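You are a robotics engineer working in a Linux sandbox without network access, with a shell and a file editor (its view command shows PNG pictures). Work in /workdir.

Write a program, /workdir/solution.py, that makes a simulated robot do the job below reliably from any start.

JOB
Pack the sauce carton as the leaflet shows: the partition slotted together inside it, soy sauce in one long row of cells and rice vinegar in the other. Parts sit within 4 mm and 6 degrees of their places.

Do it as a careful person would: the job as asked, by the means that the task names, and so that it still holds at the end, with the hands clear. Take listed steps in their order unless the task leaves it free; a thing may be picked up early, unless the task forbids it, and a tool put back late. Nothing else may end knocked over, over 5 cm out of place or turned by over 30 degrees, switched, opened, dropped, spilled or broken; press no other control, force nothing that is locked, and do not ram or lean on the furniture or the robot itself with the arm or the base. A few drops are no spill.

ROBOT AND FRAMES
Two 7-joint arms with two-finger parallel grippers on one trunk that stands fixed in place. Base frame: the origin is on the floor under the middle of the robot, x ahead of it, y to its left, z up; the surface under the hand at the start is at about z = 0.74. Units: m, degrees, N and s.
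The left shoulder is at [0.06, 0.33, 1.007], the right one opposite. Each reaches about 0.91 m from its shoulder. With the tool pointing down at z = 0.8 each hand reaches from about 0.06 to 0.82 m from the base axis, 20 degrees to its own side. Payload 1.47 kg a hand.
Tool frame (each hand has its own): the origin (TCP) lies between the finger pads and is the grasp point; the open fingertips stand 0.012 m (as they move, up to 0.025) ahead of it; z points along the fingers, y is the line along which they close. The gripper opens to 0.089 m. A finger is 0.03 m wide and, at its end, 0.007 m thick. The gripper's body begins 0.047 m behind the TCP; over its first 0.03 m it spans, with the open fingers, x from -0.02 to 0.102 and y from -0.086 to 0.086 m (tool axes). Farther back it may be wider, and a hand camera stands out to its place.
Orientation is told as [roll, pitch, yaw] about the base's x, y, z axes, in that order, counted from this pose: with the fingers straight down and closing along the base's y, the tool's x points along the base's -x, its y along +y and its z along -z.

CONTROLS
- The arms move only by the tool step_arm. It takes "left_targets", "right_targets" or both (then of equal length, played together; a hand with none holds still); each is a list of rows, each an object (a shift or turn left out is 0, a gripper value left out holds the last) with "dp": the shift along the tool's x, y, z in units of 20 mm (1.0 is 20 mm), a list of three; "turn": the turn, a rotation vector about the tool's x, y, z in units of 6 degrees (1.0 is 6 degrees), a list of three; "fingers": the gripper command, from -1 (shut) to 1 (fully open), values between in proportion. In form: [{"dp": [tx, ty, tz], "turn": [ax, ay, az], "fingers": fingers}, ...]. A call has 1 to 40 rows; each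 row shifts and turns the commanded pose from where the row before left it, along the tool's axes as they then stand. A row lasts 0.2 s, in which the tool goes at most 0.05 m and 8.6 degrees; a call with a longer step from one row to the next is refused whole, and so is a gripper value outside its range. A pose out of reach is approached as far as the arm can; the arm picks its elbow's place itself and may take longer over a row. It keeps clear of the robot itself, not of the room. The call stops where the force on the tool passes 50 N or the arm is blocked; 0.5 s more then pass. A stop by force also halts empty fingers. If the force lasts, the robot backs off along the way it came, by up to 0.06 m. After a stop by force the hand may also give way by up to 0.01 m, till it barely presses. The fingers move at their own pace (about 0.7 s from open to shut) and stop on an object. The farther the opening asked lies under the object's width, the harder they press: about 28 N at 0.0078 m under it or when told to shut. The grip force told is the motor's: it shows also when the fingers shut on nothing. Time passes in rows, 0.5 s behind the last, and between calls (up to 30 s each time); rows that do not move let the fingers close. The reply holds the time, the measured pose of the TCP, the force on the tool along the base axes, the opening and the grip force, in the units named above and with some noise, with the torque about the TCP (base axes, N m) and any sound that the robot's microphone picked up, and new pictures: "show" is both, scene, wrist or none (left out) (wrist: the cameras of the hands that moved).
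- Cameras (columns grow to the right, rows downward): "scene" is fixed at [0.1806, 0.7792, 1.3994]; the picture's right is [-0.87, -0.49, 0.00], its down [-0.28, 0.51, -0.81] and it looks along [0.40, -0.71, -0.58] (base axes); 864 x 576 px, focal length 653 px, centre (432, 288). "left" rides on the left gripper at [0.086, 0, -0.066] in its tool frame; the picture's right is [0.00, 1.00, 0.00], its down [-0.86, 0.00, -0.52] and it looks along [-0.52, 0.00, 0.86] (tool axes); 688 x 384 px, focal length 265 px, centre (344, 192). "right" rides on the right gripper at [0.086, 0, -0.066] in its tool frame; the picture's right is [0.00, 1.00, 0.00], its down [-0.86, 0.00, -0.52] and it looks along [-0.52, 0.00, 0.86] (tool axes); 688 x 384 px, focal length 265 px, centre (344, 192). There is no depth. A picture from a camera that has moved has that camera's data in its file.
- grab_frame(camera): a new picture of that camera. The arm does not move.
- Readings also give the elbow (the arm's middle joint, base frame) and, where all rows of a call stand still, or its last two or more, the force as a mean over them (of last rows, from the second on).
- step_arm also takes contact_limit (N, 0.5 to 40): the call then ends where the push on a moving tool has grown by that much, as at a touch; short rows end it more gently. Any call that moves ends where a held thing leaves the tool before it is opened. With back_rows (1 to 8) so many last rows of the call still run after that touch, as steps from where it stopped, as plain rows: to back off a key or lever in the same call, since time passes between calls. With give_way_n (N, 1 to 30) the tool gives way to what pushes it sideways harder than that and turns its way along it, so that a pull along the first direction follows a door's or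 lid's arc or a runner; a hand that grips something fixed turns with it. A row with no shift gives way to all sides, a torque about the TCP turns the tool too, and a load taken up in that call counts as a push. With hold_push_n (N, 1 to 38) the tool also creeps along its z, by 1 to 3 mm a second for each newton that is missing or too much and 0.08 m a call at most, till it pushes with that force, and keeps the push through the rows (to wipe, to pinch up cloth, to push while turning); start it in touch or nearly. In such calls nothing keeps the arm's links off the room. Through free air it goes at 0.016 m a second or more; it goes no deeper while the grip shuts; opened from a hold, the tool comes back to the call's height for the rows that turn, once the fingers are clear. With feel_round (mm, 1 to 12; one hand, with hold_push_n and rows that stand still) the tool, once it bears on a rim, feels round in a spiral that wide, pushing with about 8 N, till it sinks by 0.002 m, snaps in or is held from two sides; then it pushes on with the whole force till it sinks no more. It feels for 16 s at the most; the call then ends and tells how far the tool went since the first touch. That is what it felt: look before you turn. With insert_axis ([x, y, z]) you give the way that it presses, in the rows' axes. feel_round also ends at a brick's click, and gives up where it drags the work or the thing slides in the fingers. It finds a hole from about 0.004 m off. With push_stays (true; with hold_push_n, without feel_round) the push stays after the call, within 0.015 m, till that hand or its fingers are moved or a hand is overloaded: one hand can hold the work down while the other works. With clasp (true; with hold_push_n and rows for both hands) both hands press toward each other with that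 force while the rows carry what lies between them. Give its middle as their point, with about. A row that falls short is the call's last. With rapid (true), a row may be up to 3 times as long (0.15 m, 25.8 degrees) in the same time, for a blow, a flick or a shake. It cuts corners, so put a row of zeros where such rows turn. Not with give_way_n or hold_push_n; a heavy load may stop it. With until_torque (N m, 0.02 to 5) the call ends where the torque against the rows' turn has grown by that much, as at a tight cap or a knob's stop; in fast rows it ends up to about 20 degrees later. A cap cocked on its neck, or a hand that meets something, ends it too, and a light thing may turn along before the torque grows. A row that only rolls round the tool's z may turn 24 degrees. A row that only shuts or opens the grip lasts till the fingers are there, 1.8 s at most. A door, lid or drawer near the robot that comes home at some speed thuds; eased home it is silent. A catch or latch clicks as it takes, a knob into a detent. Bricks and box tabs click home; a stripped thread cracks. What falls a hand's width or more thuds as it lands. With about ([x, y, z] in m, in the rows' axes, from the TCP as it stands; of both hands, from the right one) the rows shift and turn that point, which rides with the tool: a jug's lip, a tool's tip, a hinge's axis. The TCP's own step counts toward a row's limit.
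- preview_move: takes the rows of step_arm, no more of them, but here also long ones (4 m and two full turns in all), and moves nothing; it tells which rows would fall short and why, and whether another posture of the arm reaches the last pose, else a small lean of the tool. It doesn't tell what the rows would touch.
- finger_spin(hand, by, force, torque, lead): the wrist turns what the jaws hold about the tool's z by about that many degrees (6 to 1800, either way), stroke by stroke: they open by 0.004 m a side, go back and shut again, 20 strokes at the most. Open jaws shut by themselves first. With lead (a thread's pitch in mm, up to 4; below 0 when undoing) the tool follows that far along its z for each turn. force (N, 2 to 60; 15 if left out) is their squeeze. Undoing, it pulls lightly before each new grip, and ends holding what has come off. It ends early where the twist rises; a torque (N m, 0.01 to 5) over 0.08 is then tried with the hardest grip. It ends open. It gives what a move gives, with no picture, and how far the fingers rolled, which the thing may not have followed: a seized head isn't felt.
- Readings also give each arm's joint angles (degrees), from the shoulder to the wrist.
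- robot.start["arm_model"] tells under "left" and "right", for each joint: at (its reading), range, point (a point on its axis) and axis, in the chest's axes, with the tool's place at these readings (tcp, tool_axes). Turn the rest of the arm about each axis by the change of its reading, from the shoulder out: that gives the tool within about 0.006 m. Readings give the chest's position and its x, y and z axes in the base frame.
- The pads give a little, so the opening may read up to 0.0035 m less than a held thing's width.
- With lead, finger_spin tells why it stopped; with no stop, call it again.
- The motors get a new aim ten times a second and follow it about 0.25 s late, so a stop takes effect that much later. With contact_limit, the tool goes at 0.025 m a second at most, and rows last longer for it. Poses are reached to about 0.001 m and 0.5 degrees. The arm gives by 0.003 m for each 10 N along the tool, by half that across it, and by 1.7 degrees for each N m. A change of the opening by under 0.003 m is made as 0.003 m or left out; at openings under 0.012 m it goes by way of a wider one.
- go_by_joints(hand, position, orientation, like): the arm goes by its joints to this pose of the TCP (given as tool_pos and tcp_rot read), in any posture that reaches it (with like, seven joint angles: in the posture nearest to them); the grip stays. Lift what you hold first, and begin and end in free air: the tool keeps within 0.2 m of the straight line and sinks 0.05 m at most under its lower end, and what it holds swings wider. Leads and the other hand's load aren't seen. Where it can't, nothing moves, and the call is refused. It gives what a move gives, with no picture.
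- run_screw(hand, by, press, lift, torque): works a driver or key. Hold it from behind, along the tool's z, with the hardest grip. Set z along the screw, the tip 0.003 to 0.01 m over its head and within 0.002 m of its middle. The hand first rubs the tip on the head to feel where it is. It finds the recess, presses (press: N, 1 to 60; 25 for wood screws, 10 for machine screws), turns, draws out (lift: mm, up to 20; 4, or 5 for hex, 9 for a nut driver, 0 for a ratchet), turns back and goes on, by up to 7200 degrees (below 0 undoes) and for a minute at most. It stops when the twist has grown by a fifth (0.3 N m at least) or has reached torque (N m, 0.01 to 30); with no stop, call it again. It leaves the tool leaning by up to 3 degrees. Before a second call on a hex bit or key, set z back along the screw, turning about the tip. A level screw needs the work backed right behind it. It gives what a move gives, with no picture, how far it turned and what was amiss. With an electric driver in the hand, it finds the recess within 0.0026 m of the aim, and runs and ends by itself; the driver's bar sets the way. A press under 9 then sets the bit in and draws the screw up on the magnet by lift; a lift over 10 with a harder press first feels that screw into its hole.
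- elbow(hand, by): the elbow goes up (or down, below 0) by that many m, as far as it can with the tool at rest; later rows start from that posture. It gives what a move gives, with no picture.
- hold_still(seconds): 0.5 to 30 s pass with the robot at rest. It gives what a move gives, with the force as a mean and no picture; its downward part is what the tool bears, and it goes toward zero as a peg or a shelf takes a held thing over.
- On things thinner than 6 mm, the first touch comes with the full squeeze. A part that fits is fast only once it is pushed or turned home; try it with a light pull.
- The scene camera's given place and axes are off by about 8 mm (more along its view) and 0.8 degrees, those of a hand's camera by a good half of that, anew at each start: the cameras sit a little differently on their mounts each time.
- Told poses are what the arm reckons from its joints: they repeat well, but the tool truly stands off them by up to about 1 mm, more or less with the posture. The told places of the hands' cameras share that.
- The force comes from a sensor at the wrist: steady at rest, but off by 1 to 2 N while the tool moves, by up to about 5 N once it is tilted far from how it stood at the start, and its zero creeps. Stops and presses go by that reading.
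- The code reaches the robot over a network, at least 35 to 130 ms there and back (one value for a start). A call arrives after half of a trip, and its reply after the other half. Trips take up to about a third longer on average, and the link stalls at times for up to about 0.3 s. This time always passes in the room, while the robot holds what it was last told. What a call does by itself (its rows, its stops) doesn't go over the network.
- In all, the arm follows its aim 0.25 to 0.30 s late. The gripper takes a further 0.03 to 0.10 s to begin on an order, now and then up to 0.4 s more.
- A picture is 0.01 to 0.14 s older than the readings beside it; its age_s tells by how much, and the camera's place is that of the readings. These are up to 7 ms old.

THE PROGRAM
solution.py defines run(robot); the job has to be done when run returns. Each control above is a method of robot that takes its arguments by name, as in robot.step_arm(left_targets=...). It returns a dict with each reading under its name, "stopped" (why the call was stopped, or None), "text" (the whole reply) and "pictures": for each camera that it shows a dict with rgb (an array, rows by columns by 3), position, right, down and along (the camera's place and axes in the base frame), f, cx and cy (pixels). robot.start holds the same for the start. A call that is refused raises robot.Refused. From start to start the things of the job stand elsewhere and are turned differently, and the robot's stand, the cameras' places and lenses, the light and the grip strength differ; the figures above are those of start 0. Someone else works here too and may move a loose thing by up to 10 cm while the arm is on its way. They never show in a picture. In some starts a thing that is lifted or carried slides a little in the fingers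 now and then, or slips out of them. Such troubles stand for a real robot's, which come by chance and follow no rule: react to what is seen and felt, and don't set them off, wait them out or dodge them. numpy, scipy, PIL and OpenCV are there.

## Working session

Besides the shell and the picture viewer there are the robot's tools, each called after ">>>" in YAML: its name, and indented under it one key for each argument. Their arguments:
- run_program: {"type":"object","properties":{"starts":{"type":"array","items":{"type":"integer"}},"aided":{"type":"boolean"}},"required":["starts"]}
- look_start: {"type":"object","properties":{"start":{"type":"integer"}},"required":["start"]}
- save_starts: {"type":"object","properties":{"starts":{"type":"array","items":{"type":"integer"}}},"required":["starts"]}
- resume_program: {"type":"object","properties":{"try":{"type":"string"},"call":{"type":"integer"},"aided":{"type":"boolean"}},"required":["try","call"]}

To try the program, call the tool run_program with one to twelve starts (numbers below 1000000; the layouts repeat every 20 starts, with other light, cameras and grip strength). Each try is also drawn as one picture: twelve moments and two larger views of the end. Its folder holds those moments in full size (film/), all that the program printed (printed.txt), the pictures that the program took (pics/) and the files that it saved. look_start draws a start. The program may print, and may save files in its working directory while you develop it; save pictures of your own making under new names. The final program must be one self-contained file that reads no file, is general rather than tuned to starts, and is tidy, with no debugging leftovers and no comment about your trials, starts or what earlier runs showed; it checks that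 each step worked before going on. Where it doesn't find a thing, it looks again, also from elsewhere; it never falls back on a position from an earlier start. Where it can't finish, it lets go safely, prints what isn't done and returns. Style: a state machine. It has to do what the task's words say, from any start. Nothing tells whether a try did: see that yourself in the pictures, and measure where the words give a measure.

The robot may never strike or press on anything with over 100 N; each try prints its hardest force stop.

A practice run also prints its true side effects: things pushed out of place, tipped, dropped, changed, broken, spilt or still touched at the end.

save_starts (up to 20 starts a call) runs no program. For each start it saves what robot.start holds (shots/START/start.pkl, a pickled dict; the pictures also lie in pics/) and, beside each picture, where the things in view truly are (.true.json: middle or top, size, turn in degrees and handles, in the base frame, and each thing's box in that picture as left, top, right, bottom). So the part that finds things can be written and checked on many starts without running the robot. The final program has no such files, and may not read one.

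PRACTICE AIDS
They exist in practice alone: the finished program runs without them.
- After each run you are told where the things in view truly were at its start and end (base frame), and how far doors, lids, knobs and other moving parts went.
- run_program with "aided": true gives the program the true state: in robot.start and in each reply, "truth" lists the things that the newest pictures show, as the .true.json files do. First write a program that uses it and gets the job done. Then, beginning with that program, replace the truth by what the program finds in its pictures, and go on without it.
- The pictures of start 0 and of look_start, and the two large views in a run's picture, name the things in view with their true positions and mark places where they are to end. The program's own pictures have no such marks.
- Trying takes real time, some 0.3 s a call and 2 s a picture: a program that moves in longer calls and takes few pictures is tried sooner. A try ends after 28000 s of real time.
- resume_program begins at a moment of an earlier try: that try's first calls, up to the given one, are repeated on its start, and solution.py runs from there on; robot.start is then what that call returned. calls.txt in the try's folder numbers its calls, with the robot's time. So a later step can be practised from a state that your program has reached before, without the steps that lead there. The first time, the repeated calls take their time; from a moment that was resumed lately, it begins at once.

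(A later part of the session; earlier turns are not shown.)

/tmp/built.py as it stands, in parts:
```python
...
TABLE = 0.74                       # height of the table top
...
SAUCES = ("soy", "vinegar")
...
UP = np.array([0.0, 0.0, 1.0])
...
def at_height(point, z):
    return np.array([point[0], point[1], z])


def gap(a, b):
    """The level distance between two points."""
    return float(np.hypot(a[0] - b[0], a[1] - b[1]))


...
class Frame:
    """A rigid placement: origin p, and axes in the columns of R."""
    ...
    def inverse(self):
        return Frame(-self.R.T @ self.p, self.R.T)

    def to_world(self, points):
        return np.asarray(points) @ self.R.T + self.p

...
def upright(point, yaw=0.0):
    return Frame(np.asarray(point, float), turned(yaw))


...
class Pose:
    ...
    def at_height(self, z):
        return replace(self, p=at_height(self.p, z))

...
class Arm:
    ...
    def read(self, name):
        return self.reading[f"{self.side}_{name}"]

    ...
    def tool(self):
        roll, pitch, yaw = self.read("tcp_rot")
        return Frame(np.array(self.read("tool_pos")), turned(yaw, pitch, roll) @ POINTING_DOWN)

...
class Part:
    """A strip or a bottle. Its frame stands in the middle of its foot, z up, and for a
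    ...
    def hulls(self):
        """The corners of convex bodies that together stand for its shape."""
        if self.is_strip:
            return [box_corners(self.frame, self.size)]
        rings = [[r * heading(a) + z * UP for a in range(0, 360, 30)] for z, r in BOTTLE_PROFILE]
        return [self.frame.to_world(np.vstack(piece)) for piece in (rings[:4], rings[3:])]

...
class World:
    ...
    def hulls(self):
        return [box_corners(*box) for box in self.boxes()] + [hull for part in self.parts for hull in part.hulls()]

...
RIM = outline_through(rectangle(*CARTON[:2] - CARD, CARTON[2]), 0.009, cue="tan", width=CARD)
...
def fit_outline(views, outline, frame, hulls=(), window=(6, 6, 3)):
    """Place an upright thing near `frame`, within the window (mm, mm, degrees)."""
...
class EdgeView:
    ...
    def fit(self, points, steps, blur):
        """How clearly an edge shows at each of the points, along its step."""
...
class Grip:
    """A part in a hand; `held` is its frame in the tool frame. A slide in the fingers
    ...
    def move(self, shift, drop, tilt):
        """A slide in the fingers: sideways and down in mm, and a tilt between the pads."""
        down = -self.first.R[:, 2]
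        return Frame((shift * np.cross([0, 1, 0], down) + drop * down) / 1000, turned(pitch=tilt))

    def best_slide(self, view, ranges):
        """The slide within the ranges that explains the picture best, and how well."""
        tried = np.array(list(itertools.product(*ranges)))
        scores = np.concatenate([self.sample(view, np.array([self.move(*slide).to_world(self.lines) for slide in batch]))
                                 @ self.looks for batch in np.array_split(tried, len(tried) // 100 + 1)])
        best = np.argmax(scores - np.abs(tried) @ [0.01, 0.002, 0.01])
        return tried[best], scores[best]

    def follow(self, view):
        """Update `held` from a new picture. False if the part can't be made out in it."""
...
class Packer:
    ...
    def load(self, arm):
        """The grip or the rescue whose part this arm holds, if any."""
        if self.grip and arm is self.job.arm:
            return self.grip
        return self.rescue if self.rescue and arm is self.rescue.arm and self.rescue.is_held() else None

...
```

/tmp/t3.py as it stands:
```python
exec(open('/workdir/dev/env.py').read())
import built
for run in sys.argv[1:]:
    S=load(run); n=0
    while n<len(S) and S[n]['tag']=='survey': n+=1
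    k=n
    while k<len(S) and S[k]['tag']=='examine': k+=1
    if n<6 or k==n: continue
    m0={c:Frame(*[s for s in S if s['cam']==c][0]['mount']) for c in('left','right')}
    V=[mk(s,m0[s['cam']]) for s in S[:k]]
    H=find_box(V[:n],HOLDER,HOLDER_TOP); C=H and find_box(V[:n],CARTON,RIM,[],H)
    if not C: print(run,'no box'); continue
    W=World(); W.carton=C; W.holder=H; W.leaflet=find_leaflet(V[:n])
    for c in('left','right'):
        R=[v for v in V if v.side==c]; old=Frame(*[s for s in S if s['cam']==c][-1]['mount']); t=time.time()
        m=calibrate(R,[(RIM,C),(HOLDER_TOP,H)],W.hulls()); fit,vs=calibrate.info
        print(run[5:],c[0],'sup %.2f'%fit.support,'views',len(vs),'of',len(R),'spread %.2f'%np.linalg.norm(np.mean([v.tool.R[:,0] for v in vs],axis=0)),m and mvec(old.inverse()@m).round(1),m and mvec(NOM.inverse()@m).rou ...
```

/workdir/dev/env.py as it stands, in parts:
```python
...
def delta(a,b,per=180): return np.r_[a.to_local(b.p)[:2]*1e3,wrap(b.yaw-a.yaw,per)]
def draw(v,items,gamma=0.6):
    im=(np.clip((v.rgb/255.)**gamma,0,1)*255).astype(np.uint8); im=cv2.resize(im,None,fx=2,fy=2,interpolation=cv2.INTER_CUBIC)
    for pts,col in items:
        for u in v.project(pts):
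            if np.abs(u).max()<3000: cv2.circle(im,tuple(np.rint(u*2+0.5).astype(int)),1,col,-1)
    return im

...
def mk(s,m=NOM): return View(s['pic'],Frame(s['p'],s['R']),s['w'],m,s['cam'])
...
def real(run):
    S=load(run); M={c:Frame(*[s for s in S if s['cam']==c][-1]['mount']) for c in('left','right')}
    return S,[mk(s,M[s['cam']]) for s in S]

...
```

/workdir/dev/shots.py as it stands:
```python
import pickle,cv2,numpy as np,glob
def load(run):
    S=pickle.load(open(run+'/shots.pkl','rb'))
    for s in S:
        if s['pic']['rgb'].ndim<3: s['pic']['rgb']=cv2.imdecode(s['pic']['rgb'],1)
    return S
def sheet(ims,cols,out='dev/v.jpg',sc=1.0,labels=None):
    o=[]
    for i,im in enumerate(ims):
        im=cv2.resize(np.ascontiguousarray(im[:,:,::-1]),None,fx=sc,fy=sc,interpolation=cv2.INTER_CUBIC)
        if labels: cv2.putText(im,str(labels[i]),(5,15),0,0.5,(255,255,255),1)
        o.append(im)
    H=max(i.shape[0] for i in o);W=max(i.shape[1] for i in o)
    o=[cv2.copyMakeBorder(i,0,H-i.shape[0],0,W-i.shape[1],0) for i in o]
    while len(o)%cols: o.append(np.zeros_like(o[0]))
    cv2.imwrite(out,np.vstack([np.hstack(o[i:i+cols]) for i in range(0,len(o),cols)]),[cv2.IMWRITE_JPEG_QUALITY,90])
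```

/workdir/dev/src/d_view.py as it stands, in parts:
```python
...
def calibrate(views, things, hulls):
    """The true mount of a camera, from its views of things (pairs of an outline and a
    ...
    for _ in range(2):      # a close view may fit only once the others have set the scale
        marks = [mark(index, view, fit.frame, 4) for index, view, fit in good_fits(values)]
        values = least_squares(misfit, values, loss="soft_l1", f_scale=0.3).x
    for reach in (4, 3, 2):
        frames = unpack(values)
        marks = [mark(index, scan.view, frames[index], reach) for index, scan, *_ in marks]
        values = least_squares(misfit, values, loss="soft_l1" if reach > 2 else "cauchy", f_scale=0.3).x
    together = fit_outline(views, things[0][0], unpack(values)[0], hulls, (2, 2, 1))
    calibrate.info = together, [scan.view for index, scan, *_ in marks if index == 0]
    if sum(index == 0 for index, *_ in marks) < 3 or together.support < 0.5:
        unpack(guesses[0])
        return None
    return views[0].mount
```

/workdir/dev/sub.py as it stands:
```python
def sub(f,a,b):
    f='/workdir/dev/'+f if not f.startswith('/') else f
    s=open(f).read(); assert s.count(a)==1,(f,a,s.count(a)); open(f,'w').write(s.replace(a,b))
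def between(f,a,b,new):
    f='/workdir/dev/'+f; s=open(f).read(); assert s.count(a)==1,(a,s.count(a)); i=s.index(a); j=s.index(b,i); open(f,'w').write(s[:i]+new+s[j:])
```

```bash
cd /workdir; cat >> /tmp/t3.py <<'EOF'
        if os.environ.get('V') and fit.support<0.98:
            for v in R:
                f=fit_outline([v],RIM,fit.frame,W.hulls(),(6,6,2)); print('    ',any(v is u for u in vs),f.seen,round(f.support,2),delta(fit.frame,f.frame).round(1))
EOF
V=1 python3 /tmp/t3.py runs/046_start248 runs/037_start214 runs/033_start158 runs/041_start234
```

```text
046_start248 l sup 1.00 views 8 of 9 spread 0.69 [-0.  0.  0.  0.  0. -0.] [-3. -3. 11.] 2.0s
046_start248 r sup 0.91 views 7 of 7 spread 0.66 [-6.4  3.9  1.2  0.5  0.2 -0.4] [1. 2. 4.] 1.5s
     True 59 1.0 [ 0.4 -0.   0.1]
     True 32 0.94 [-5.  -1.4 -0. ]
     True 76 1.0 [-0.   0.1 -0. ]
     True 76 1.0 [2.4 0.2 0.1]
     True 76 1.0 [ 0.1 -0.1  0.1]
     True 76 1.0 [-0.1  0.  -0. ]
     True 76 1.0 [-0.1  0.  -0. ]
037_start214 l sup 0.89 views 7 of 9 spread 0.65 [ 1.4  0.2  0.4  0.  -0.2 -0.1] [-1. -4.  3.] 2.0s
     True 73 1.0 [-0.3 -3.2  0.2]
     True 26 1.0 [ 0.  -0.1 -0. ]
     False 21 1.0 [ 0.8  0.2 -0.1]
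     True 76 1.0 [-0.  0.  0.]
     True 76 1.0 [ 0.3 -0.   0. ]
     True 75 1.0 [-0.3 -0.1  0. ]
     True 76 0.99 [ 0.1  0.2 -0.1]
     True 65 0.97 [ 0.1 -0.2  0.1]
     False 0 0.0 [0. 0. 0.]
037_start214 r sup 1.00 views 6 of 7 spread 0.60 [ 0.  0. -0.  0.  0.  0.] [ -0.   0. -11.] 1.3s
033_start158 l sup 0.87 views 6 of 9 spread 0.61 [-0.  0.  0.  0. -0. -0.] [-2. -6.  0.] 1.7s
     False 14 1.0 [-0.3 -3.2 -0.3]
     True 43 1.0 [ 0.1  0.3 -0.1]
     True 76 1.0 [-0.3  0.1  0. ]
     True 25 1.0 [-1.2 -1.5  0.1]
     True 69 0.86 [-1.3 -0.1 -0. ]
     True 76 1.0 [0.2 0.1 0. ]
     True 76 0.93 [ 0.2 -0.  -0.1]
     False 0 0.0 [0. 0. 0.]
     False 0 0.0 [0. 0. 0.]
033_start158 r sup 0.95 views 7 of 7 spread 0.66 [ 0.  0.  0.  0. -0. -0.] [ 0. -1.  7.] 1.2s
     True 49 0.86 [-0.  -0.1  0. ]
     True 61 0.95 [-0.  -0.1  0. ]
     True 76 1.0 [-0.2 -0.   0. ]
     True 26 1.0 [ 0.2 -0.  -0.1]
     True 76 0.83 [ 0.1  0.  -0.1]
     True 71 1.0 [-0.1  0.   0. ]
     True 76 1.0 [ 0.2 -0.   0. ]
041_start234 l sup 0.99 views 6 of 9 spread 0.60 [ 0.1 -0.  -0.1  0.   0.   0. ] [2. 2. 6.] 1.9s
041_start234 r sup 0.97 views 6 of 7 spread 0.60 [-1.7  0.3  0.8  0.  -0.   0.1] [-6. -0.  4.] 1.4s
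     True 33 1.0 [ 0.1  0.  -0.1]
     False 19 0.94 [-1.3 -0.2  0. ]
     True 54 1.0 [-0.  -0.4  0. ]
     True 76 1.0 [0.2 0.2 0.1]
     True 76 1.0 [ 0.  -0.1  0. ]
     True 76 1.0 [ 0.2  0.1 -0.1]
     True 76 1.0 [-0.8  0.   0. ]
```

```bash
cd /workdir/dev; python3 - <<'EOF'
exec(open('/workdir/dev/sub.py').read())
sub('src/d_view.py','''    calibrate.info = together, [scan.view for index, scan, *_ in marks if index == 0]
''','')
sub('src/d_view.py','together.support < 0.5:','together.support < 0.65:')
EOF
cd /workdir; cat > /tmp/t1.py <<'EOF'
exec(open('/workdir/dev/env.py').read())
S,V=real('runs/046_start251')
I=(103,104,105,106,118,119,120,121,133,134,135,136,137,138,168,169,170,171)
for i in I: print(i,S[i]['tag'],S[i]['p'].round(4),S[i]['w'])
ims=[cv2.putText(cv2.resize(draw(V[i],[])[130:768,370:1008],(318,318),interpolation=cv2.INTER_AREA),str(i),(5,20),0,0.7,(255,255,255),2) for i in I]
cv2.imwrite('/tmp/a.png',np.vstack([np.hstack(ims[k:k+6]) for k in (0,6,12)])[...,::-1])
EOF
python3 /tmp/t1.py
```

```text
103 pick vinegar [ 0.4364 -0.1665  0.9502] 0.0465
104 pick vinegar [ 0.4369 -0.1664  0.8796] 0.0261
105 carry vinegar [ 0.4369 -0.1662  0.9297] 0.0264
106 carry vinegar [ 0.4367 -0.1665  0.9723] 0.0264
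118 pick vinegar [ 0.4362 -0.1668  0.95  ] 0.0472
119 pick vinegar [ 0.4364 -0.1672  0.8807] 0.0261
120 carry vinegar [ 0.4365 -0.1664  0.93  ] 0.0264
121 carry vinegar [ 0.4344 -0.1679  0.9779] 0.0264
133 pick vinegar [ 0.4351 -0.1664  0.9496] 0.0465
134 pick vinegar [ 0.4363 -0.1662  0.8804] 0.0261
135 carry vinegar [ 0.4359 -0.1661  0.9304] 0.0261
136 carry vinegar [ 0.3868 -0.0501  1.0106] 0.0264
137 carry vinegar [ 0.3872 -0.0505  0.9904] 0.0264
138 carry vinegar [ 0.3871 -0.0504  1.0111] 0.0264
168 pick vinegar [ 0.4072 -0.1787  0.9498] 0.0472
169 pick vinegar [ 0.4084 -0.1786  0.8803] 0.0261
170 carry vinegar [ 0.4082 -0.1783  0.9302] 0.0261
171 carry vinegar [ 0.385  -0.0509  1.0102] 0.0261
```

View /tmp/a.png

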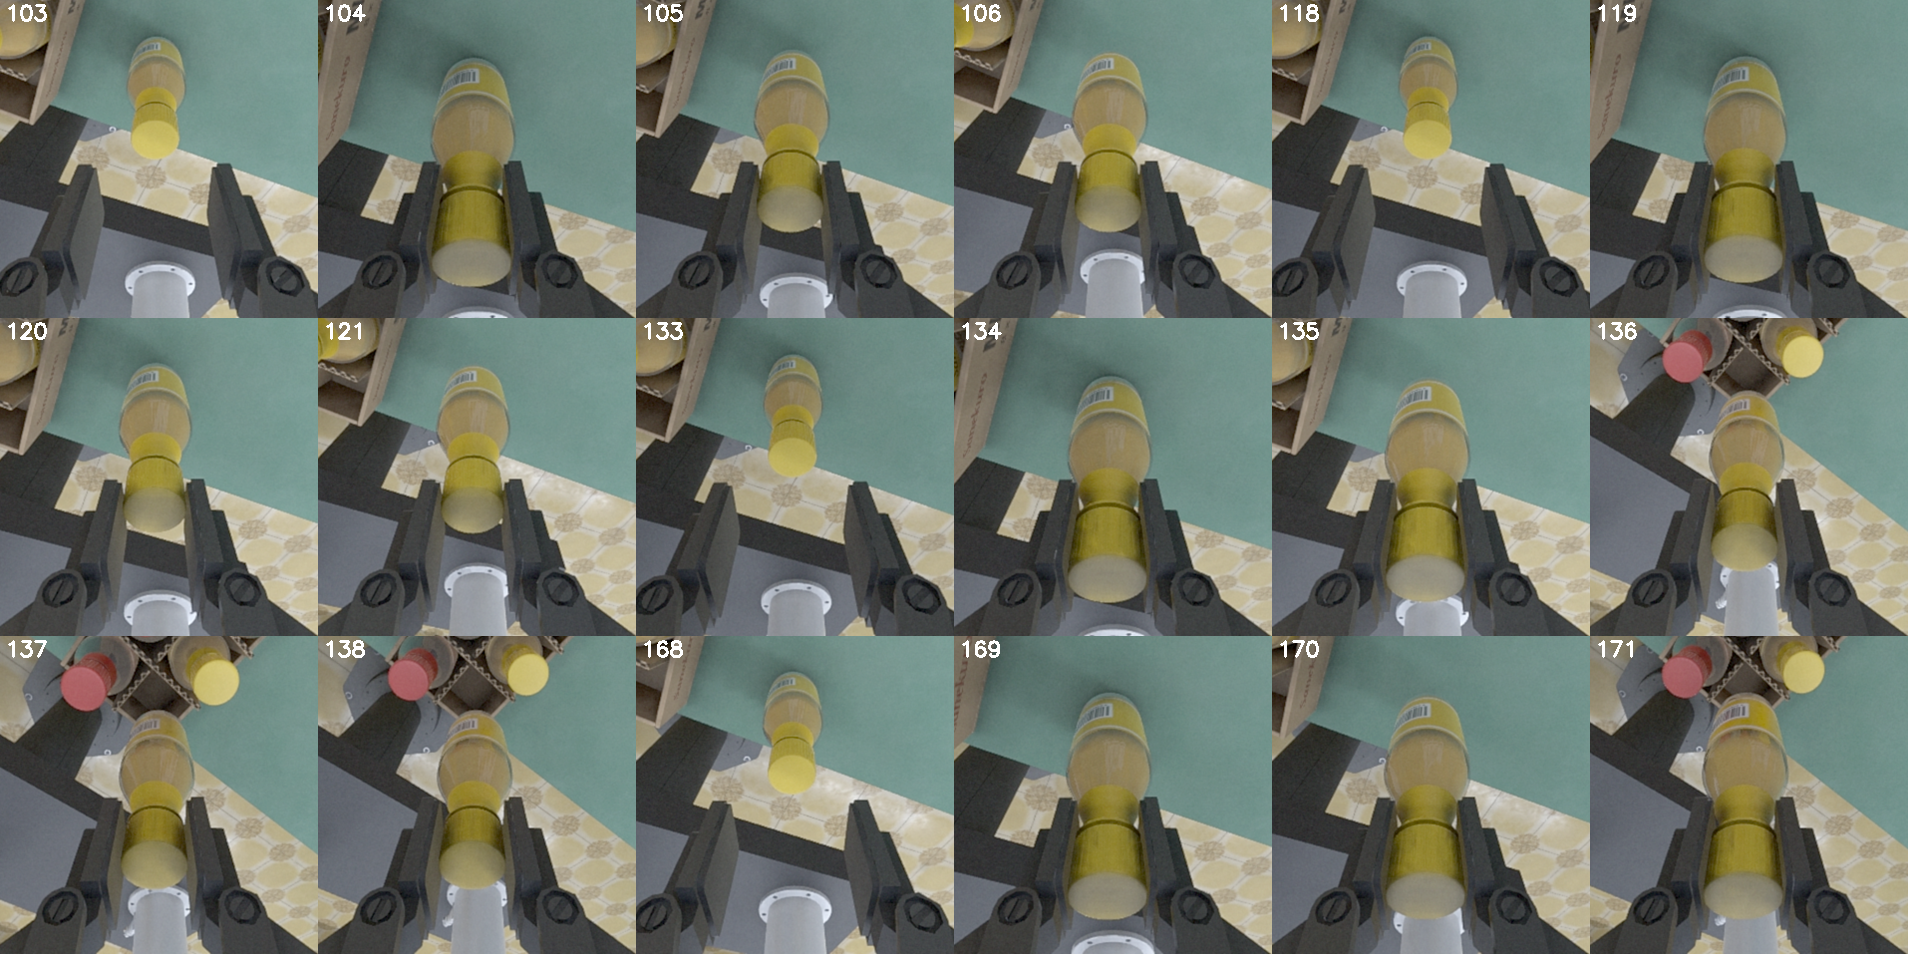

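```bash
cd /workdir; cat > /tmp/t1.py <<'EOF'
exec(open('/workdir/dev/env.py').read())
S,V=real('runs/046_start251')
for i0,I in ((104,(105,106)),(119,(120,121)),(134,(135,136,137,138,144,150,154,155,156)),(169,(170,171))):
    part=Part('vinegar',upright(at_height(S[i0]['p'],TABLE)))
    g=Grip(part,V[i0].tool.inverse()@part.frame,V[i0])
    for i in I:
        t=time.time(); a=g.best_slide(V[i],(np.arange(-14,14.1,1.),np.arange(-3,34.1,1.),[0.])); t1=time.time()
        b=g.best_slide(V[i],(np.arange(-14,14.1,1.5),np.arange(-3,34.1,1.5),np.arange(-20,20.1,1.)))
        print(i,S[i]['tag'],a[0],round(a[1],2),b[0],round(b[1],2),'%.1f %.1f'%(t1-t,time.time()-t1))
EOF
python3 /tmp/t1.py
```

```text
105 carry vinegar [ 0. 23.  0.] 0.84 [ 1. 21.  0.] 0.79 0.1 1.4
106 carry vinegar [ 0. 23.  0.] 0.82 [ 2.5 19.5 -1. ] 0.79 0.1 1.4
120 carry vinegar [ 2. 27.  0.] 0.61 [ 5.5 22.5 -1. ] 0.69 0.1 1.3
121 carry vinegar [ 1. 29.  0.] 0.8 [ 2.5 27.   0. ] 0.79 0.1 1.3
135 carry vinegar [0. 0. 0.] 0.78 [ 2.5 -3.  -1. ] 0.79 0.1 1.3
136 carry vinegar [3. 5. 0.] 0.27 [-5. 15. -5.] 0.67 0.1 1.3
137 carry vinegar [-1. 10.  0.] 0.31 [-5. 15. -6.] 0.66 0.1 1.3
138 carry vinegar [0. 9. 0.] 0.28 [-5. 15. -6.] 0.7 0.1 1.4
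144 carry vinegar [-2. 11.  0.] 0.25 [-5. 15. -7.] 0.66 0.1 1.3
150 carry vinegar [3. 5. 0.] 0.23 [-3.5 13.5 -9. ] 0.64 0.1 1.3
154 carry vinegar [0. 9. 0.] 0.26 [ -3.5  13.5 -10. ] 0.6 0.1 1.3
155 carry vinegar [-2. 11.  0.] 0.3 [ -2.  12. -11.] 0.58 0.1 1.3
156 carry vinegar [-4. 14.  0.] 0.39 [ -5.  15. -10.] 0.75 0.1 1.4
170 carry vinegar [0. 0. 0.] 0.84 [ 2.5 -3.  -1. ] 0.79 0.1 1.3
171 carry vinegar [0. 0. 0.] 0.81 [ 2.5 -3.  -1. ] 0.79 0.1 1.3
```

```bash
cd /workdir; cat > /tmp/t4.py <<'EOF'
exec(open('/workdir/dev/env.py').read())
out=[]
for run in sys.argv[1:]:
    S=load(run); g=None
    for i,s in enumerate(S):
        t=s['tag'].split()
        if len(t)<2 or t[1] not in SAUCES: g=None; continue
        if t[0]=='pick':
            g=None
            if 0.024<s['w']<0.029 and abs(s['p'][2]-0.88)<0.006:
                v=mk(s,Frame(*s['mount'])); part=Part(t[1],upright(at_height(s['p'],TABLE))); g=Grip(part,v.tool.inverse()@part.frame,v); i0=i
        elif t[0]=='carry' and g and 0.024<s['w']<0.029:
            v=mk(s,Frame(*s['mount'])); g.follow(v); sc=g.score; sl=g.slide
            out.append((sc,sl))
            if sc<0.72 or sl>0.004:
                r,_=g.best_slide(v,(np.arange(-14,14.1,1.5),np.arange(-3,34.1,1.5),np.arange(-16,16.1,1.)))
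                b=g.best_slide(v,[x+np.linspace(-1,1,7)*w for x,w in zip(r,(2,2,1))])
                f=v.tool@g.held; f2=v.tool@g.move(*b[0])@g.first
                T=[x for x in s['truth'] if 'bottle' in x['name'] and gap(x['centre'],s['p'])<0.04 and x['centre'][2]>0.83]
                tr=T and ('true',T[0]['tilt'],[((x.to_world(0.075*UP)-T[0]['centre'])@v.tool.R*1e3).round(1) for x in(f,f2)])
                print(run[5:],i,t[1],'%.2f slide %.1f'%(sc,sl*1e3),'->',b[0].round(1),'%.2f'%b[1],'base shift',((f2.p-f.p)@v.tool.R*1e3).round(1),tr or '',flush=True)
o=np.array(out); print(len(o),np.percentile(o[o[:,1]<0.002,0],[0,1,5,25,50,90]).round(2))
EOF
R=($(ls -d runs/*/shots.pkl | xargs -n1 dirname | awk -F'[/_]' '$2>=16')); export OMP_NUM_THREADS=1 OPENBLAS_NUM_THREADS=1; h=$((${#R[@]}*2/3)); (timeout 560 python3 /tmp/t4.py ${R[@]:0:$h} > /tmp/c1.txt 2>&1 &) ; sleep 3; timeout 560 python3 /tmp/t4.py ${R[@]:$h} > /tmp/c2.txt 2>&1; sleep 20; cat /tmp/c1.txt /tmp/c2.txt | cut -c1-190 > /tmp/c.txt; wc -l /tmp/c.txt; grep -v 046_start251 /tmp/c.txt | head -120
```

```text
263 /tmp/c.txt
017_start42 119 vinegar 0.85 slide 32.9 -> [-2.2 30.2 -0.7] 0.84 base shift [ 0.2 -0.  -2.5] ('true', 0, [array([-0.6, -0.6,  1.2]), array([ 0.5, -0.6, -1.3])])
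017_start42 120 vinegar 0.83 slide 33.3 -> [-3.3 32.  -0.3] 0.82 base shift [ 0. -0. -1.] ('true', 1, [array([-1.2, -0.8,  0.9]), array([-0.8, -0.8, -0.1])])
018_start63 45 soy 0.58 slide 0.4 -> [-2.8  5.3  1. ] 0.61 base shift [-1.5  0.   4.8] ('true', 1, [array([-0.9,  1.3, -0.2]), array([-3.6,  1.3,  4.2])])
018_start63 65 vinegar 0.72 slide 3.1 -> [-2.2  7.   1.7] 0.79 base shift [-0.1  0.   4.6] ('true', 0, [array([ 1.3,  0.5, -2.5]), array([-1. ,  0.5,  2.2])])
018_start63 74 vinegar 0.71 slide 0.6 -> [ 1.8 -2.3 -0.7] 0.78 base shift [-0.1  0.  -1.8] ('true', 0, [array([-0.1, -0. , -0.6]), array([ 0.6, -0. , -2.4])])
018_start64 44 soy 0.74 slide 20.9 -> [ 1. 21.  0.] 0.74 base shift [-0.  -0.   0.2] ('true', 0, [array([ 1.2,  1.2, -0.5]), array([ 1.2,  1.2, -0.3])])
018_start64 45 soy 0.57 slide 25.5 -> [-2.8 30.2  1. ] 0.63 base shift [-0.8 -0.   4.6] ('true', 0, [array([-1.7,  1.2,  4.1]), array([-3.7,  1.2,  8.4])])
018_start64 65 vinegar 0.65 slide 0.5 -> [-3.7  7.   1.3] 0.72 base shift [-2.5  0.   7. ] ('true', 0, [array([ 1.1,  1.1, -0.4]), array([-3.1,  1.1,  6.2])])
018_start65 62 soy 0.62 slide 0.7 -> [ 0.2 -0.5 -0.3] 0.61 base shift [-0.6  0.  -0.3] ('true', 0, [array([ 0.5,  0.1, -1.2]), array([ 0.2,  0.1, -1.2])])
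018_start65 77 vinegar 0.85 slide 7.5 -> [ 0.2  4.7 -0.7] 0.86 base shift [ 0.6  0.  -2.6] ('true', 1, [array([-1. , -0.8,  2.4]), array([ 0.4, -0.8,  0. ])])
018_start65 87 vinegar 0.81 slide 4.5 -> [-2.5  6.5  0.7] 0.84 base shift [-0.2 -0.   2. ] ('true', 0, [array([-0.5, -0.9,  1.8]), array([-1.5, -0.9,  3.8])])
018_start66 51 soy 0.87 slide 4.5 -> [ 0.2  4.5 -0.3] 0.87 base shift [-0.5 -0.  -0. ] ('true', 0, [array([0.1, 1. , 0.5]), array([0.1, 1. , 0.5])])
018_start76 45 soy 0.90 slide 12.5 -> [-0.3 14.   0.3] 0.90 base shift [-0.2  0.   1.5] ('true', 1, [array([-0.6, -1.2, -0.7]), array([-1.2, -1.2,  0.8])])
018_start76 46 soy 0.72 slide 13.8 -> [-1.3 15.2  0.7] 0.76 base shift [0.3 0.  1.3] ('true', 1, [array([-2. , -0.5,  1.2]), array([-2.6, -0.5,  2.6])])
018_start76 50 soy 0.93 slide 5.2 -> [0.2 4.7 0. ] 0.92 base shift [ 0.3  0.  -0.5] ('true', 0, [array([-1.6, -0.7, -0.1]), array([-1.2, -0.7, -0.6])])
018_start76 51 soy 0.86 slide 5.0 -> [-0.5  5.3  0. ] 0.85 base shift [-0.3 -0.   0.3] ('true', 0, [array([-2.1, -0.5, -0. ]), array([-2.4, -0.5,  0.3])])
018_start76 60 soy 0.80 slide 27.7 -> [ 0.2 26.3 -0.3] 0.80 base shift [ 0.2 -0.  -1.3] ('true', 1, [array([-1.3, -0.6,  0.9]), array([-0.6, -0.6, -0.5])])
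018_start76 61 soy 0.81 slide 27.7 -> [ 0.2 26.3 -0.3] 0.81 base shift [ 0.2 -0.  -1.3] ('true', 0, [array([-0.8, -0.2,  0.8]), array([-0.2, -0.2, -0.6])])
018_start76 66 soy 0.84 slide 5.6 -> [-0.7  7.   0.7] 0.83 base shift [ 0.1 -0.   1.5] ('true', 1, [array([-0.7, -0.9, -1.1]), array([-1.4, -0.9,  0.4])])
019_start68 67 vinegar 0.71 slide 0.0 -> [ 1.8 -2.3 -0.7] 0.75 base shift [ 0.2  0.  -2.3] ('true', 0, [array([0.5, 0.5, 0.2]), array([ 1.6,  0.5, -2.1])])
019_start71 105 soy 0.81 slide 5.5 -> [-1.8  7.3  0.7] 0.85 base shift [ 0.1 -0.   1.8] ('true', 0, [array([-0. , -0.3,  0.6]), array([-0.8, -0.3,  2.4])])
019_start71 106 soy 0.82 slide 6.0 -> [-1.8  7.3  0.3] 0.83 base shift [-0.3 -0.   1.3] ('true', 0, [array([-0.5,  0. ,  0.8]), array([-1.3,  0. ,  2.1])])
019_start71 107 soy 0.81 slide 6.0 -> [-1.8  7.3  0.3] 0.83 base shift [-0.3 -0.   1.3] ('true', 0, [array([-0.5, -0.6,  0.8]), array([-1.2, -0.6,  2.1])])
019_start71 108 soy 0.82 slide 6.6 -> [-1.3  6.8  0. ] 0.82 base shift [ 0.  -0.   0.3] ('true', 0, [array([-1.3, -0.6,  2.2]), array([-1.3, -0.6,  2.5])])
019_start71 109 soy 0.83 slide 6.6 -> [-1.3  6.8  0. ] 0.81 base shift [ 0.  -0.   0.3] ('true', 0, [array([-1.4,  0.1,  1.9]), array([-1.4,  0.1,  2.2])])
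019_start71 179 soy 0.81 slide 7.3 -> [-1.3  9.   0.7] 0.84 base shift [ 0.3 -0.   1.7] ('true', 0, [array([-0.3, -0.3,  0.7]), array([-0.9, -0.3,  2.4])])
019_start71 180 soy 0.81 slide 7.3 -> [-1.3  9.   0.7] 0.84 base shift [ 0.3 -0.   1.7] ('true', 1, [array([-0.5,  0.1,  0.7]), array([-1.1,  0.1,  2.4])])
019_start71 181 soy 0.81 slide 7.3 -> [-1.3  9.   0.7] 0.84 base shift [ 0.3 -0.   1.7] ('true', 0, [array([-0. , -0.5,  0.5]), array([-0.6, -0.5,  2.2])])
019_start71 182 soy 0.81 slide 7.5 -> [-1.8  9.5  0.7] 0.85 base shift [-0. -0.  2.] ('true', 0, [array([-0.6,  0.3,  0.1]), array([-1.5,  0.3,  2.1])])
019_start71 183 soy 0.85 slide 7.2 -> [0.2 6.8 0. ] 0.85 base shift [ 0.2  0.  -0.3] ('true', 0, [array([ 0.2, -0.4,  0.4]), array([ 0.4, -0.4,  0. ])])
019_start71 188 soy 0.75 slide 5.3 -> [-2.   7.5  1. ] 0.84 base shift [ 0.4 -0.   2.1] ('true', 0, [array([-0.7, -0.7,  0.6]), array([-1.5, -0.7,  2.8])])
019_start71 189 soy 0.77 slide 5.0 -> [-2.   7.5  1. ] 0.84 base shift [ 0.3 -0.   2.5] ('true', 0, [array([-0.3, -0.6, -0.2]), array([-1.4, -0.7,  2.3])])
019_start71 190 soy 0.76 slide 5.3 -> [-2.   7.5  1. ] 0.84 base shift [ 0.4 -0.   2.1] ('true', 0, [array([ 0.1, -1.1,  0.3]), array([-0.8, -1.1,  2.5])])
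019_start71 191 soy 0.76 slide 5.2 -> [-2.   7.5  1. ] 0.83 base shift [ 0.4 -0.   2.3] ('true', 0, [array([-0.5, -0.8,  0.6]), array([-1.4, -0.8,  2.9])])
019_start71 192 soy 0.81 slide 4.5 -> [-0.7  5.5  0.7] 0.80 base shift [ 0.6 -0.   1. ] ('true', 0, [array([-0.3, -0.5, -0.5]), array([-0.6, -0.5,  0.5])])
019_start71 252 soy 0.83 slide 6.6 -> [-1.8  3.5 -0.7] 0.79 base shift [ 0.2 -0.  -2. ] ('true', 0, [array([-1.3, -0.3,  1.7]), array([-0.2, -0.3, -0.3])])
019_start71 253 soy 0.83 slide 6.6 -> [-1.8  3.5 -0.7] 0.77 base shift [ 0.2  0.  -2. ] ('true', 1, [array([-1.3, -0.5,  1.5]), array([-0.2, -0.5, -0.5])])
019_start71 254 soy 0.85 slide 6.8 -> [-5.2  7.   0.7] 0.86 base shift [ 0.3 -0.   1.3] ('true', 1, [array([-0.8, -0.3,  1.7]), array([-1.4, -0.3,  3. ])])
019_start71 255 soy 0.86 slide 6.6 -> [-1.8  3.5 -0.7] 0.85 base shift [ 0.2 -0.  -2. ] ('true', 1, [array([-0.6, -0.8,  1.3]), array([ 0.5, -0.8, -0.7])])
019_start71 259 soy 0.87 slide 25.3 -> [-0.5 25.5  0. ] 0.86 base shift [-0.2  0.   0.2] ('true', 0, [array([ 0.5,  0.2, -0.3]), array([ 0.4,  0.2, -0.1])])
019_start71 260 soy 0.82 slide 25.3 -> [-0.5 25.5  0. ] 0.81 base shift [-0.2  0.   0.2] ('true', 0, [array([1. , 0.4, 0.4]), array([0.8, 0.4, 0.6])])
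019_start71 274 soy 0.80 slide 6.5 -> [-2.7  9.7  1. ] 0.87 base shift [-0.2 -0.   3.1] ('true', 0, [array([-1. , -0.2,  0.7]), array([-2.5, -0.2,  3.8])])
019_start71 275 soy 0.82 slide 6.5 -> [-2.7  9.7  1. ] 0.87 base shift [-0.2 -0.   3.1] ('true', 0, [array([ 0.1, -0.3,  0.4]), array([-1.4, -0.3,  3.5])])
019_start71 276 soy 0.80 slide 6.5 -> [-2.7  9.7  1. ] 0.87 base shift [-0.2 -0.   3.1] ('true', 0, [array([-0.2, -0.5, -0.1]), array([-1.7, -0.6,  3. ])])
019_start71 277 soy 0.80 slide 7.5 -> [-1.8  8.8  0.7] 0.84 base shift [ 0.5 -0.   1.3] ('true', 0, [array([-1. , -0.7,  1.3]), array([-1.4, -0.7,  2.6])])
019_start71 278 soy 0.86 slide 6.5 -> [-0.5  6.8  0. ] 0.85 base shift [-0.3 -0.   0.3] ('true', 0, [array([-0.4, -0.1,  0.4]), array([-0.7, -0.1,  0.7])])
019_start72 47 soy 0.67 slide 0.0 -> [ 1.8 -2.3 -0.7] 0.71 base shift [ 0.2  0.  -2.3] ('true', 0, [array([ 0.2, -0.6,  0.4]), array([ 1.2, -0.6, -1.9])])
019_start72 66 vinegar 0.69 slide 0.6 -> [ 2.5 -2.3 -1.3] 0.75 base shift [-1.1  0.  -1.9] ('true', 0, [array([-0.1,  0.2, -0.4]), array([ 0.6,  0.2, -2.3])])
019_start72 67 vinegar 0.67 slide 0.0 -> [ 2.5 -2.3 -1.3] 0.71 base shift [-0.8  0.  -2.4] ('true', 0, [array([-0.1, -0.8,  0.1]), array([ 0.9, -0.8, -2.2])])
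019_start74 47 soy 0.78 slide 5.8 -> [ 1.2  4.3 -0.3] 0.76 base shift [ 0.4  0.  -1.5] ('true', 0, [array([-0.6, -0.7, -0.5]), array([ 0.2, -0.7, -2. ])])
019_start74 66 vinegar 0.76 slide 19.0 -> [ 0.3 20.2  0.3] 0.76 base shift [-0.  -0.   1.2] ('true', 1, [array([-1.2,  0.8,  0.2]), array([-1.7,  0.8,  1.4])])
019_start74 67 vinegar 0.75 slide 19.5 -> [ 0.3 20.2  0.3] 0.75 base shift [0.3 0.  0.7] ('true', 1, [array([-0.7,  0.7,  0.9]), array([-0.8,  0.7,  1.6])])
019_start74 76 vinegar 0.69 slide 1.7 -> [ 2.5 -3.  -1. ] 0.79 base shift [-0.8 -0.  -1.5] ('true', 0, [array([ 1.3,  0. , -1.4]), array([ 1.8,  0. , -2.9])])
019_start74 77 vinegar 0.69 slide 0.0 -> [ 1.8 -2.3 -0.7] 0.71 base shift [ 0.2 -0.  -2.3] ('true', 0, [array([ 0.4, -0.2,  0.5]), array([ 1.4, -0.2, -1.8])])
019_start74 82 vinegar 0.74 slide 12.5 -> [ 1.8  9.7 -1. ] 0.73 base shift [-0.3 -0.  -2.9] ('true', 0, [array([ 0.7, -0.1, -0. ]), array([ 1.7, -0.1, -2.8])])
019_start75 72 vinegar 0.66 slide 0.6 -> [-0.5  0.8 -0.3] 0.67 base shift [-1.  -0.  -0.1] ('true', 0, [array([-0.5, -0.3,  0.7]), array([-1.1, -0.3,  0.7])])
019_start77 62 vinegar 0.66 slide 0.5 -> [-2.8  5.3  1. ] 0.74 base shift [-1.4  0.   4.6] ('true', 0, [array([-1.6,  1.6, -0. ]), array([-4.3,  1.6,  4.3])])
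019_start79 62 vinegar 0.68 slide 0.0 -> [-0.3  0.5  0. ] 0.67 base shift [-0.4  0.   0.4] ('true', 0, [array([ 1.2, -0.7, -0.8]), array([ 0.7, -0.7, -0.4])])
022_start60 42 soy 0.65 slide 0.2 -> [-0.5  0.8  0. ] 0.65 base shift [-0.5  0.   0.6] ('true', 0, [array([-0.4, -0.7, -0.3]), array([-0.9, -0.7,  0.3])])
022_start60 46 soy 0.72 slide 0.2 -> [-0.5  0.8  0.3] 0.71 base shift [ 0.1 -0.   0.7] ('true', 0, [array([-0.7,  0. , -0. ]), array([-1. ,  0. ,  0.6])])
022_start60 47 soy 0.64 slide 0.2 -> [ 0.2 -0.5  0. ] 0.64 base shift [ 0.2  0.  -0.3] ('true', 0, [array([-0.8, -0.9, -0.1]), array([-0.5, -0.9, -0.4])])
022_start71 44 soy 0.84 slide 19.5 -> [-0.3 21.5  0.7] 0.84 base shift [0.1 0.  2. ] ('true', 0, [array([ 0.3, -0.4, -0.3]), array([-0.4, -0.4,  1.7])])
022_start71 45 soy 0.81 slide 19.5 -> [-0.3 21.5  0.7] 0.82 base shift [0.1 0.  2. ] ('true', 1, [array([ 0.1, -0.4,  0.6]), array([-0.7, -0.4,  2.6])])
022_start71 65 soy 0.66 slide 0.5 -> [ 3.2 -3.7 -1.3] 0.70 base shift [ 0.1 -0.  -4.2] ('true', 1, [array([-0.9,  0.8,  0.6]), array([ 0.9,  0.8, -3.6])])
022_start71 99 vinegar 0.68 slide 4.8 -> [0.2 4.7 0. ] 0.67 base shift [ 0.2 -0.  -0.1] ('true', 0, [array([-0.3, -0.1,  0.1]), array([-0.1, -0.1,  0. ])])
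023_start120 48 soy 0.56 slide 0.5 -> [ 2.3 -4.3 -1. ] 0.67 base shift [ 0.7  0.  -3.8] ('true', 0, [array([-2.2,  0.3, -0.3]), array([-0.2,  0.3, -3.7])])
023_start122 74 soy 0.47 slide 0.0 -> [ 0.   0.2 -0.7] 0.47 base shift [-1.7 -0.   0.2] ('true', 0, [array([ 0.4, -0.5,  3.8]), array([-0.4, -0.5,  4. ])])
023_start122 75 soy 0.40 slide 0.0 -> [ 0.2  0.  -0.7] 0.40 base shift [-1.5  0.  -0. ] ('true', 1, [array([ 0.1, -0.8,  3.8]), array([-0.5, -0.8,  3.8])])
023_start122 79 soy 0.43 slide 0.0 -> [ 0.2  0.  -5.3] 0.47 base shift [-13.2  -0.   -0.6] ('true', 0, [array([-0.1,  0.1,  4.1]), array([-6.4,  0.1,  3.8])])
023_start122 80 soy 0.34 slide 0.0 -> [ 0.   0.2 -0.7] 0.36 base shift [-1.7  0.   0.2] ('true', 1, [array([-0.6, -0.4,  4. ]), array([-1.4, -0.4,  4.1])])
023_start122 81 soy 0.34 slide 0.0 -> [ 0.2  0.  -1. ] 0.36 base shift [-2.3 -0.  -0. ] ('true', 1, [array([-0.7, -0.4,  4.1]), array([-1.7, -0.4,  4.1])])
023_start122 82 soy 0.37 slide 0.0 -> [0.2 0.  0. ] 0.36 base shift [0.2 0.  0. ] ('true', 1, [array([ 0.3, -0.5,  4.1]), array([ 0.4, -0.5,  4.1])])
023_start122 86 soy 0.44 slide 0.0 -> [ 0.2  0.  -1.7] 0.48 base shift [-4.   0.  -0.1] ('true', 0, [array([ 0.3, -0.1,  3.5]), array([-1.6, -0.1,  3.5])])
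023_start122 87 soy 0.36 slide 0.0 -> [ 0.2  0.  -1.3] 0.41 base shift [-3.2 -0.  -0. ] ('true', 2, [array([-0.9,  0. ,  4.3]), array([-2.3,  0. ,  4.3])])
023_start122 106 vinegar 0.55 slide 0.0 -> [ 0.   0.2 -1. ] 0.57 base shift [-2.5  0.   0.1] ('true', 0, [array([ 0.3, -0.3,  4. ]), array([-0.9, -0.3,  4.2])])
023_start122 107 vinegar 0.43 slide 0.0 -> [ 0.2  0.  -1.3] 0.49 base shift [-3.2 -0.  -0. ] ('true', 1, [array([ 0.3, -0.9,  3.9]), array([-1.2, -0.9,  3.9])])
023_start123 64 soy 0.55 slide 0.4 -> [-3.5  6.   1.3] 0.64 base shift [-1.5 -0.   5.4] ('true', 0, [array([-0.8,  0.9,  0.8]), array([-4.1,  0.9,  5.8])])
023_start123 107 vinegar 0.69 slide 0.6 -> [ 1.8 -2.3 -0.7] 0.77 base shift [-0.1 -0.  -1.8] ('true', 0, [array([ 0.9,  0.8, -0.3]), array([ 1.6,  0.8, -2.1])])
023_start123 108 vinegar 0.71 slide 0.4 -> [ 1.8 -1.7 -1. ] 0.75 base shift [-0.4 -0.  -2. ] ('true', 1, [array([-0.2,  0.7,  0. ]), array([ 0.7,  0.7, -2. ])])
032_start140 58 soy 0.72 slide 0.6 -> [-2.2  2.5  0.7] 0.79 base shift [-0.2 -0.   2. ] ('true', 1, [array([ 0.1, -0.9,  0.6]), array([-1. , -0.9,  2.6])])
032_start144 42 soy 0.69 slide 0.3 -> [ 0.2  0.2 -0.3] 0.70 base shift [-0.6  0.  -0.3] ('true', 0, [array([-0.5, -0.5,  0.4]), array([-0.6, -0.5,  0.2])])
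032_start144 59 soy 0.69 slide 0.0 -> [-1.8  3.5  0.7] 0.72 base shift [-1.1 -0.   3.3] ('true', 0, [array([ 0.2, -0.1, -0.1]), array([-1.7, -0.1,  3. ])])
032_start144 60 soy 0.66 slide 0.5 -> [ 0.2  0.2 -0.3] 0.65 base shift [-0.4  0.  -0.4] ('true', 0, [array([-0.3,  0.1, -0.1]), array([-0.2,  0.1, -0.4])])
032_start144 70 soy 0.70 slide 0.6 -> [ 3.2 -3.7 -1.3] 0.71 base shift [ 0.3  0.  -4.2] ('true', 0, [array([-0.4, -0.4,  0.7]), array([ 1.6, -0.4, -3.5])])
032_start144 88 vinegar 0.56 slide 2.5 -> [-3.7  7.   1.3] 0.62 base shift [-3.8  0.   8.6] ('true', 0, [array([ 0.7, -0.1, -2.1]), array([-4.8, -0.1,  6.1])])
032_start145 91 vinegar 0.71 slide 0.0 -> [ 2.5 -2.3 -1. ] 0.77 base shift [ 0.1 -0.  -2.4] ('true', 0, [array([ 1. , -1.4,  0. ]), array([ 2.4, -1.4, -2.3])])
032_start146 73 vinegar 0.69 slide 0.5 -> [ 1.  -2.3 -0.3] 0.72 base shift [ 0.5 -0.  -1.8] ('true', 0, [array([-0.4,  1.7, -0.6]), array([ 0.5,  1.7, -2.3])])
032_start147 60 soy 0.69 slide 0.4 -> [ 1.2 -1.  -0.7] 0.64 base shift [-0.3  0.  -1.3] ('true', 0, [array([-0.2, -0.3,  0.4]), array([ 0.4, -0.3, -0.9])])
032_start148 44 soy 0.70 slide 0.5 -> [ 0.2 -0.5  0. ] 0.70 base shift [ 0.  0. -0.] ('true', 0, [array([-1. ,  0.6, -0.7]), array([-1. ,  0.6, -0.7])])
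032_start149 42 soy 0.70 slide 0.4 -> [ 3.8 -4.3 -1.7] 0.77 base shift [-0.1  0.  -4.7] ('true', 0, [array([-1. ,  0.4,  0.2]), array([ 1.1,  0.4, -4.5])])
032_start150 42 soy 0.83 slide 11.7 -> [-1.2 11.8  0. ] 0.83 base shift [-0.2 -0.   0.2] ('true', 0, [array([ 0.5, -0.4,  0.5]), array([ 0.3, -0.4,  0.6])])
032_start150 62 vinegar 0.72 slide 12.7 -> [ 1.8 14.2  1. ] 0.77 base shift [ 0.6 -0.   2. ] ('true', 1, [array([-0.3,  1.2,  0.8]), array([-1. ,  1.2,  2.8])])
032_start150 66 vinegar 0.50 slide 0.0 -> [-0.3  0.5 -1. ] 0.52 base shift [-2.9 -0.   0.5] ('true', 0, [array([-1.2,  0.2,  4.1]), array([-2.8,  0.2,  4.6])])
032_start150 67 vinegar 0.49 slide 0.0 -> [-0.3  0.5 -1. ] 0.51 base shift [-2.9 -0.   0.5] ('true', 1, [array([-1.2,  0.2,  4. ]), array([-2.7,  0.2,  4.5])])
032_start151 57 soy 0.71 slide 0.0 -> [-0.3  0.5  0. ] 0.71 base shift [-0.3  0.   0.5] ('true', 0, [array([-0.4,  0. ,  0.2]), array([-0.8,  0. ,  0.7])])
032_start151 62 vinegar 0.69 slide 0.0 -> [ 2.5 -2.3 -1.3] 0.76 base shift [-0.7 -0.  -2.4] ('true', 0, [array([-0.2,  0.6, -0.1]), array([ 0.8,  0.6, -2.5])])
032_start151 77 vinegar 0.63 slide 0.5 -> [-0.5  0.8  0.3] 0.64 base shift [0.3 0.  0.5] ('true', 0, [array([-1.2,  0.2,  0.4]), array([-1.3,  0.2,  0.7])])
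033_start152 112 soy 0.87 slide 21.7 -> [ 0.8 22.   0.3] 0.87 base shift [0.3 0.  0.3] ('true', 1, [array([ 1.3, -0.2, -0.3]), array([ 1.1, -0.2,  0. ])])
033_start152 113 soy 0.79 slide 21.6 -> [ 0.8 22.   0.3] 0.79 base shift [0.1 0.  0.5] ('true', 1, [array([0.9, 0.4, 0. ]), array([0.6, 0.4, 0.5])])
033_start153 91 soy 0.38 slide 0.0 -> [ 3.8 -4.3 -1.7] 0.52 base shift [-0.2 -0.  -4.4] ('true', 0, [array([-0.3,  0.9,  0.3]), array([ 1.7,  0.8, -4.1])])
033_start153 92 soy 0.40 slide 0.0 -> [ 3.2 -3.7 -1.3] 0.49 base shift [-0.1 -0.  -3.7] ('true', 0, [array([-0.5,  0.4,  0.6]), array([ 1.1,  0.4, -3.1])])
033_start153 96 soy 0.48 slide 0.0 -> [ 3.2 -3.7 -1.3] 0.55 base shift [-0.1  0.  -3.7] ('true', 0, [array([0.6, 1. , 0.2]), array([ 2.2,  1. , -3.5])])
033_start153 97 soy 0.43 slide 0.0 -> [ 3.2 -3.7 -1.3] 0.51 base shift [-0.1  0.  -3.7] ('true', 0, [array([-0.4,  1.2,  0.3]), array([ 1.3,  1.2, -3.4])])
033_start153 101 soy 0.50 slide 0.0 -> [ 2.5 -3.  -1. ] 0.56 base shift [ 0.1  0.  -3. ] ('true', 0, [array([-0.7,  1. , -0.1]), array([ 0.6,  1. , -3.1])])
033_start153 102 soy 0.41 slide 0.0 -> [ 3.2 -3.7 -1.3] 0.52 base shift [-0.1 -0.  -3.7] ('true', 0, [array([-0.1,  0.5,  0.2]), array([ 1.5,  0.5, -3.5])])
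033_start153 106 soy 0.48 slide 0.0 -> [ 2.5 -3.  -1. ] 0.60 base shift [ 0.1  0.  -3. ] ('true', 0, [array([-0.2,  0.1,  0.1]), array([ 1.2,  0.1, -2.9])])
033_start153 107 soy 0.41 slide 0.0 -> [ 2.5 -3.  -1. ] 0.50 base shift [ 0.1 -0.  -3. ] ('true', 0, [array([-0.2,  0.7,  0.2]), array([ 1.2,  0.7, -2.8])])
033_start153 108 soy 0.40 slide 0.0 -> [ 2.5 -3.  -1. ] 0.49 base shift [ 0.1 -0.  -3. ] ('true', 0, [array([-0.2,  0.7,  0.2]), array([ 1.2,  0.7, -2.8])])
033_start153 109 soy 0.46 slide 0.0 -> [ 3.2 -3.7 -1.3] 0.57 base shift [-0.1 -0.  -3.7] ('true', 0, [array([-0.2,  0.7, -0.2]), array([ 1.5,  0.7, -3.9])])
033_start153 113 soy 0.55 slide 0.0 -> [ 2.5 -3.  -1. ] 0.65 base shift [ 0. -0. -3.] ('true', 0, [array([-0.1,  0.7,  0.4]), array([ 1.3,  0.7, -2.6])])
033_start153 114 soy 0.48 slide 0.0 -> [ 3.2 -3.7 -1.3] 0.56 base shift [-0.1 -0.  -3.7] ('true', 0, [array([-0.4,  1. , -0.4]), array([ 1.3,  1. , -4.1])])
033_start153 133 soy 0.64 slide 0.0 -> [ 2.5 -3.  -1. ] 0.72 base shift [ 0.1  0.  -3. ] ('true', 0, [array([-0. ,  0.1,  0.4]), array([ 1.3,  0.1, -2.6])])
033_start158 92 soy 0.71 slide 0.2 -> [ 0.2 -0.5 -0.3] 0.71 base shift [-0.4  0.  -0.6] ('true', 1, [array([-0.1,  0.9, -0. ]), array([-0.2,  0.9, -0.4])])
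033_start158 111 soy 0.58 slide 0.2 -> [ 0.2  0.2 -0.3] 0.58 base shift [-0.6  0.  -0.2] ('true', 0, [array([-0., -0., -0.]), array([-0.2, -0. , -0.1])])
033_start159 93 soy 0.65 slide 0.6 -> [ 1.  -1.5 -0.3] 0.64 base shift [-0.1 -0.  -1. ] ('true', 0, [array([-0.3, -0. , -0.9]), array([-0. , -0. , -1.9])])
033_start159 94 soy 0.64 slide 0.6 -> [ 1.  -1.5 -0.3] 0.65 base shift [-0.1 -0.  -1. ] ('true', 0, [array([-0.4,  0.5, -0.2]), array([-0.1,  0.5, -1.2])])
035_start152 100 soy 0.71 slide 0.6 -> [ 2.5 -3.  -1. ] 0.75 base shift [ 0.4  0.  -3.5] ('true', 0, [array([1.3, 0.2, 1.3]), array([ 2.9,  0.2, -2.2])])
035_start152 338 vinegar 0.72 slide 30.4 -> [-0.7 28.7 -0.7] 0.74 base shift [-0.3 -0.  -1.7] ('true', 0, [array([ 2.7, -0. , -0.2]), array([ 3.3, -0.1, -1.8])])
035_start152 339 vinegar 0.67 slide 30.4 -> [-0.7 28.7 -0.7] 0.70 base shift [-0.3 -0.  -1.7] ('true', 1, [array([ 2.4,  0.7, -0.4]), array([ 3. ,  0.7, -2.1])])
035_start153 61 soy 0.72 slide 0.4 -> [ 1.8 -2.3 -0.7] 0.78 base shift [ 0.  0. -2.] ('true', 0, [array([ 0.3,  0.2, -0.1]), array([ 1.2,  0.2, -2.1])])
```

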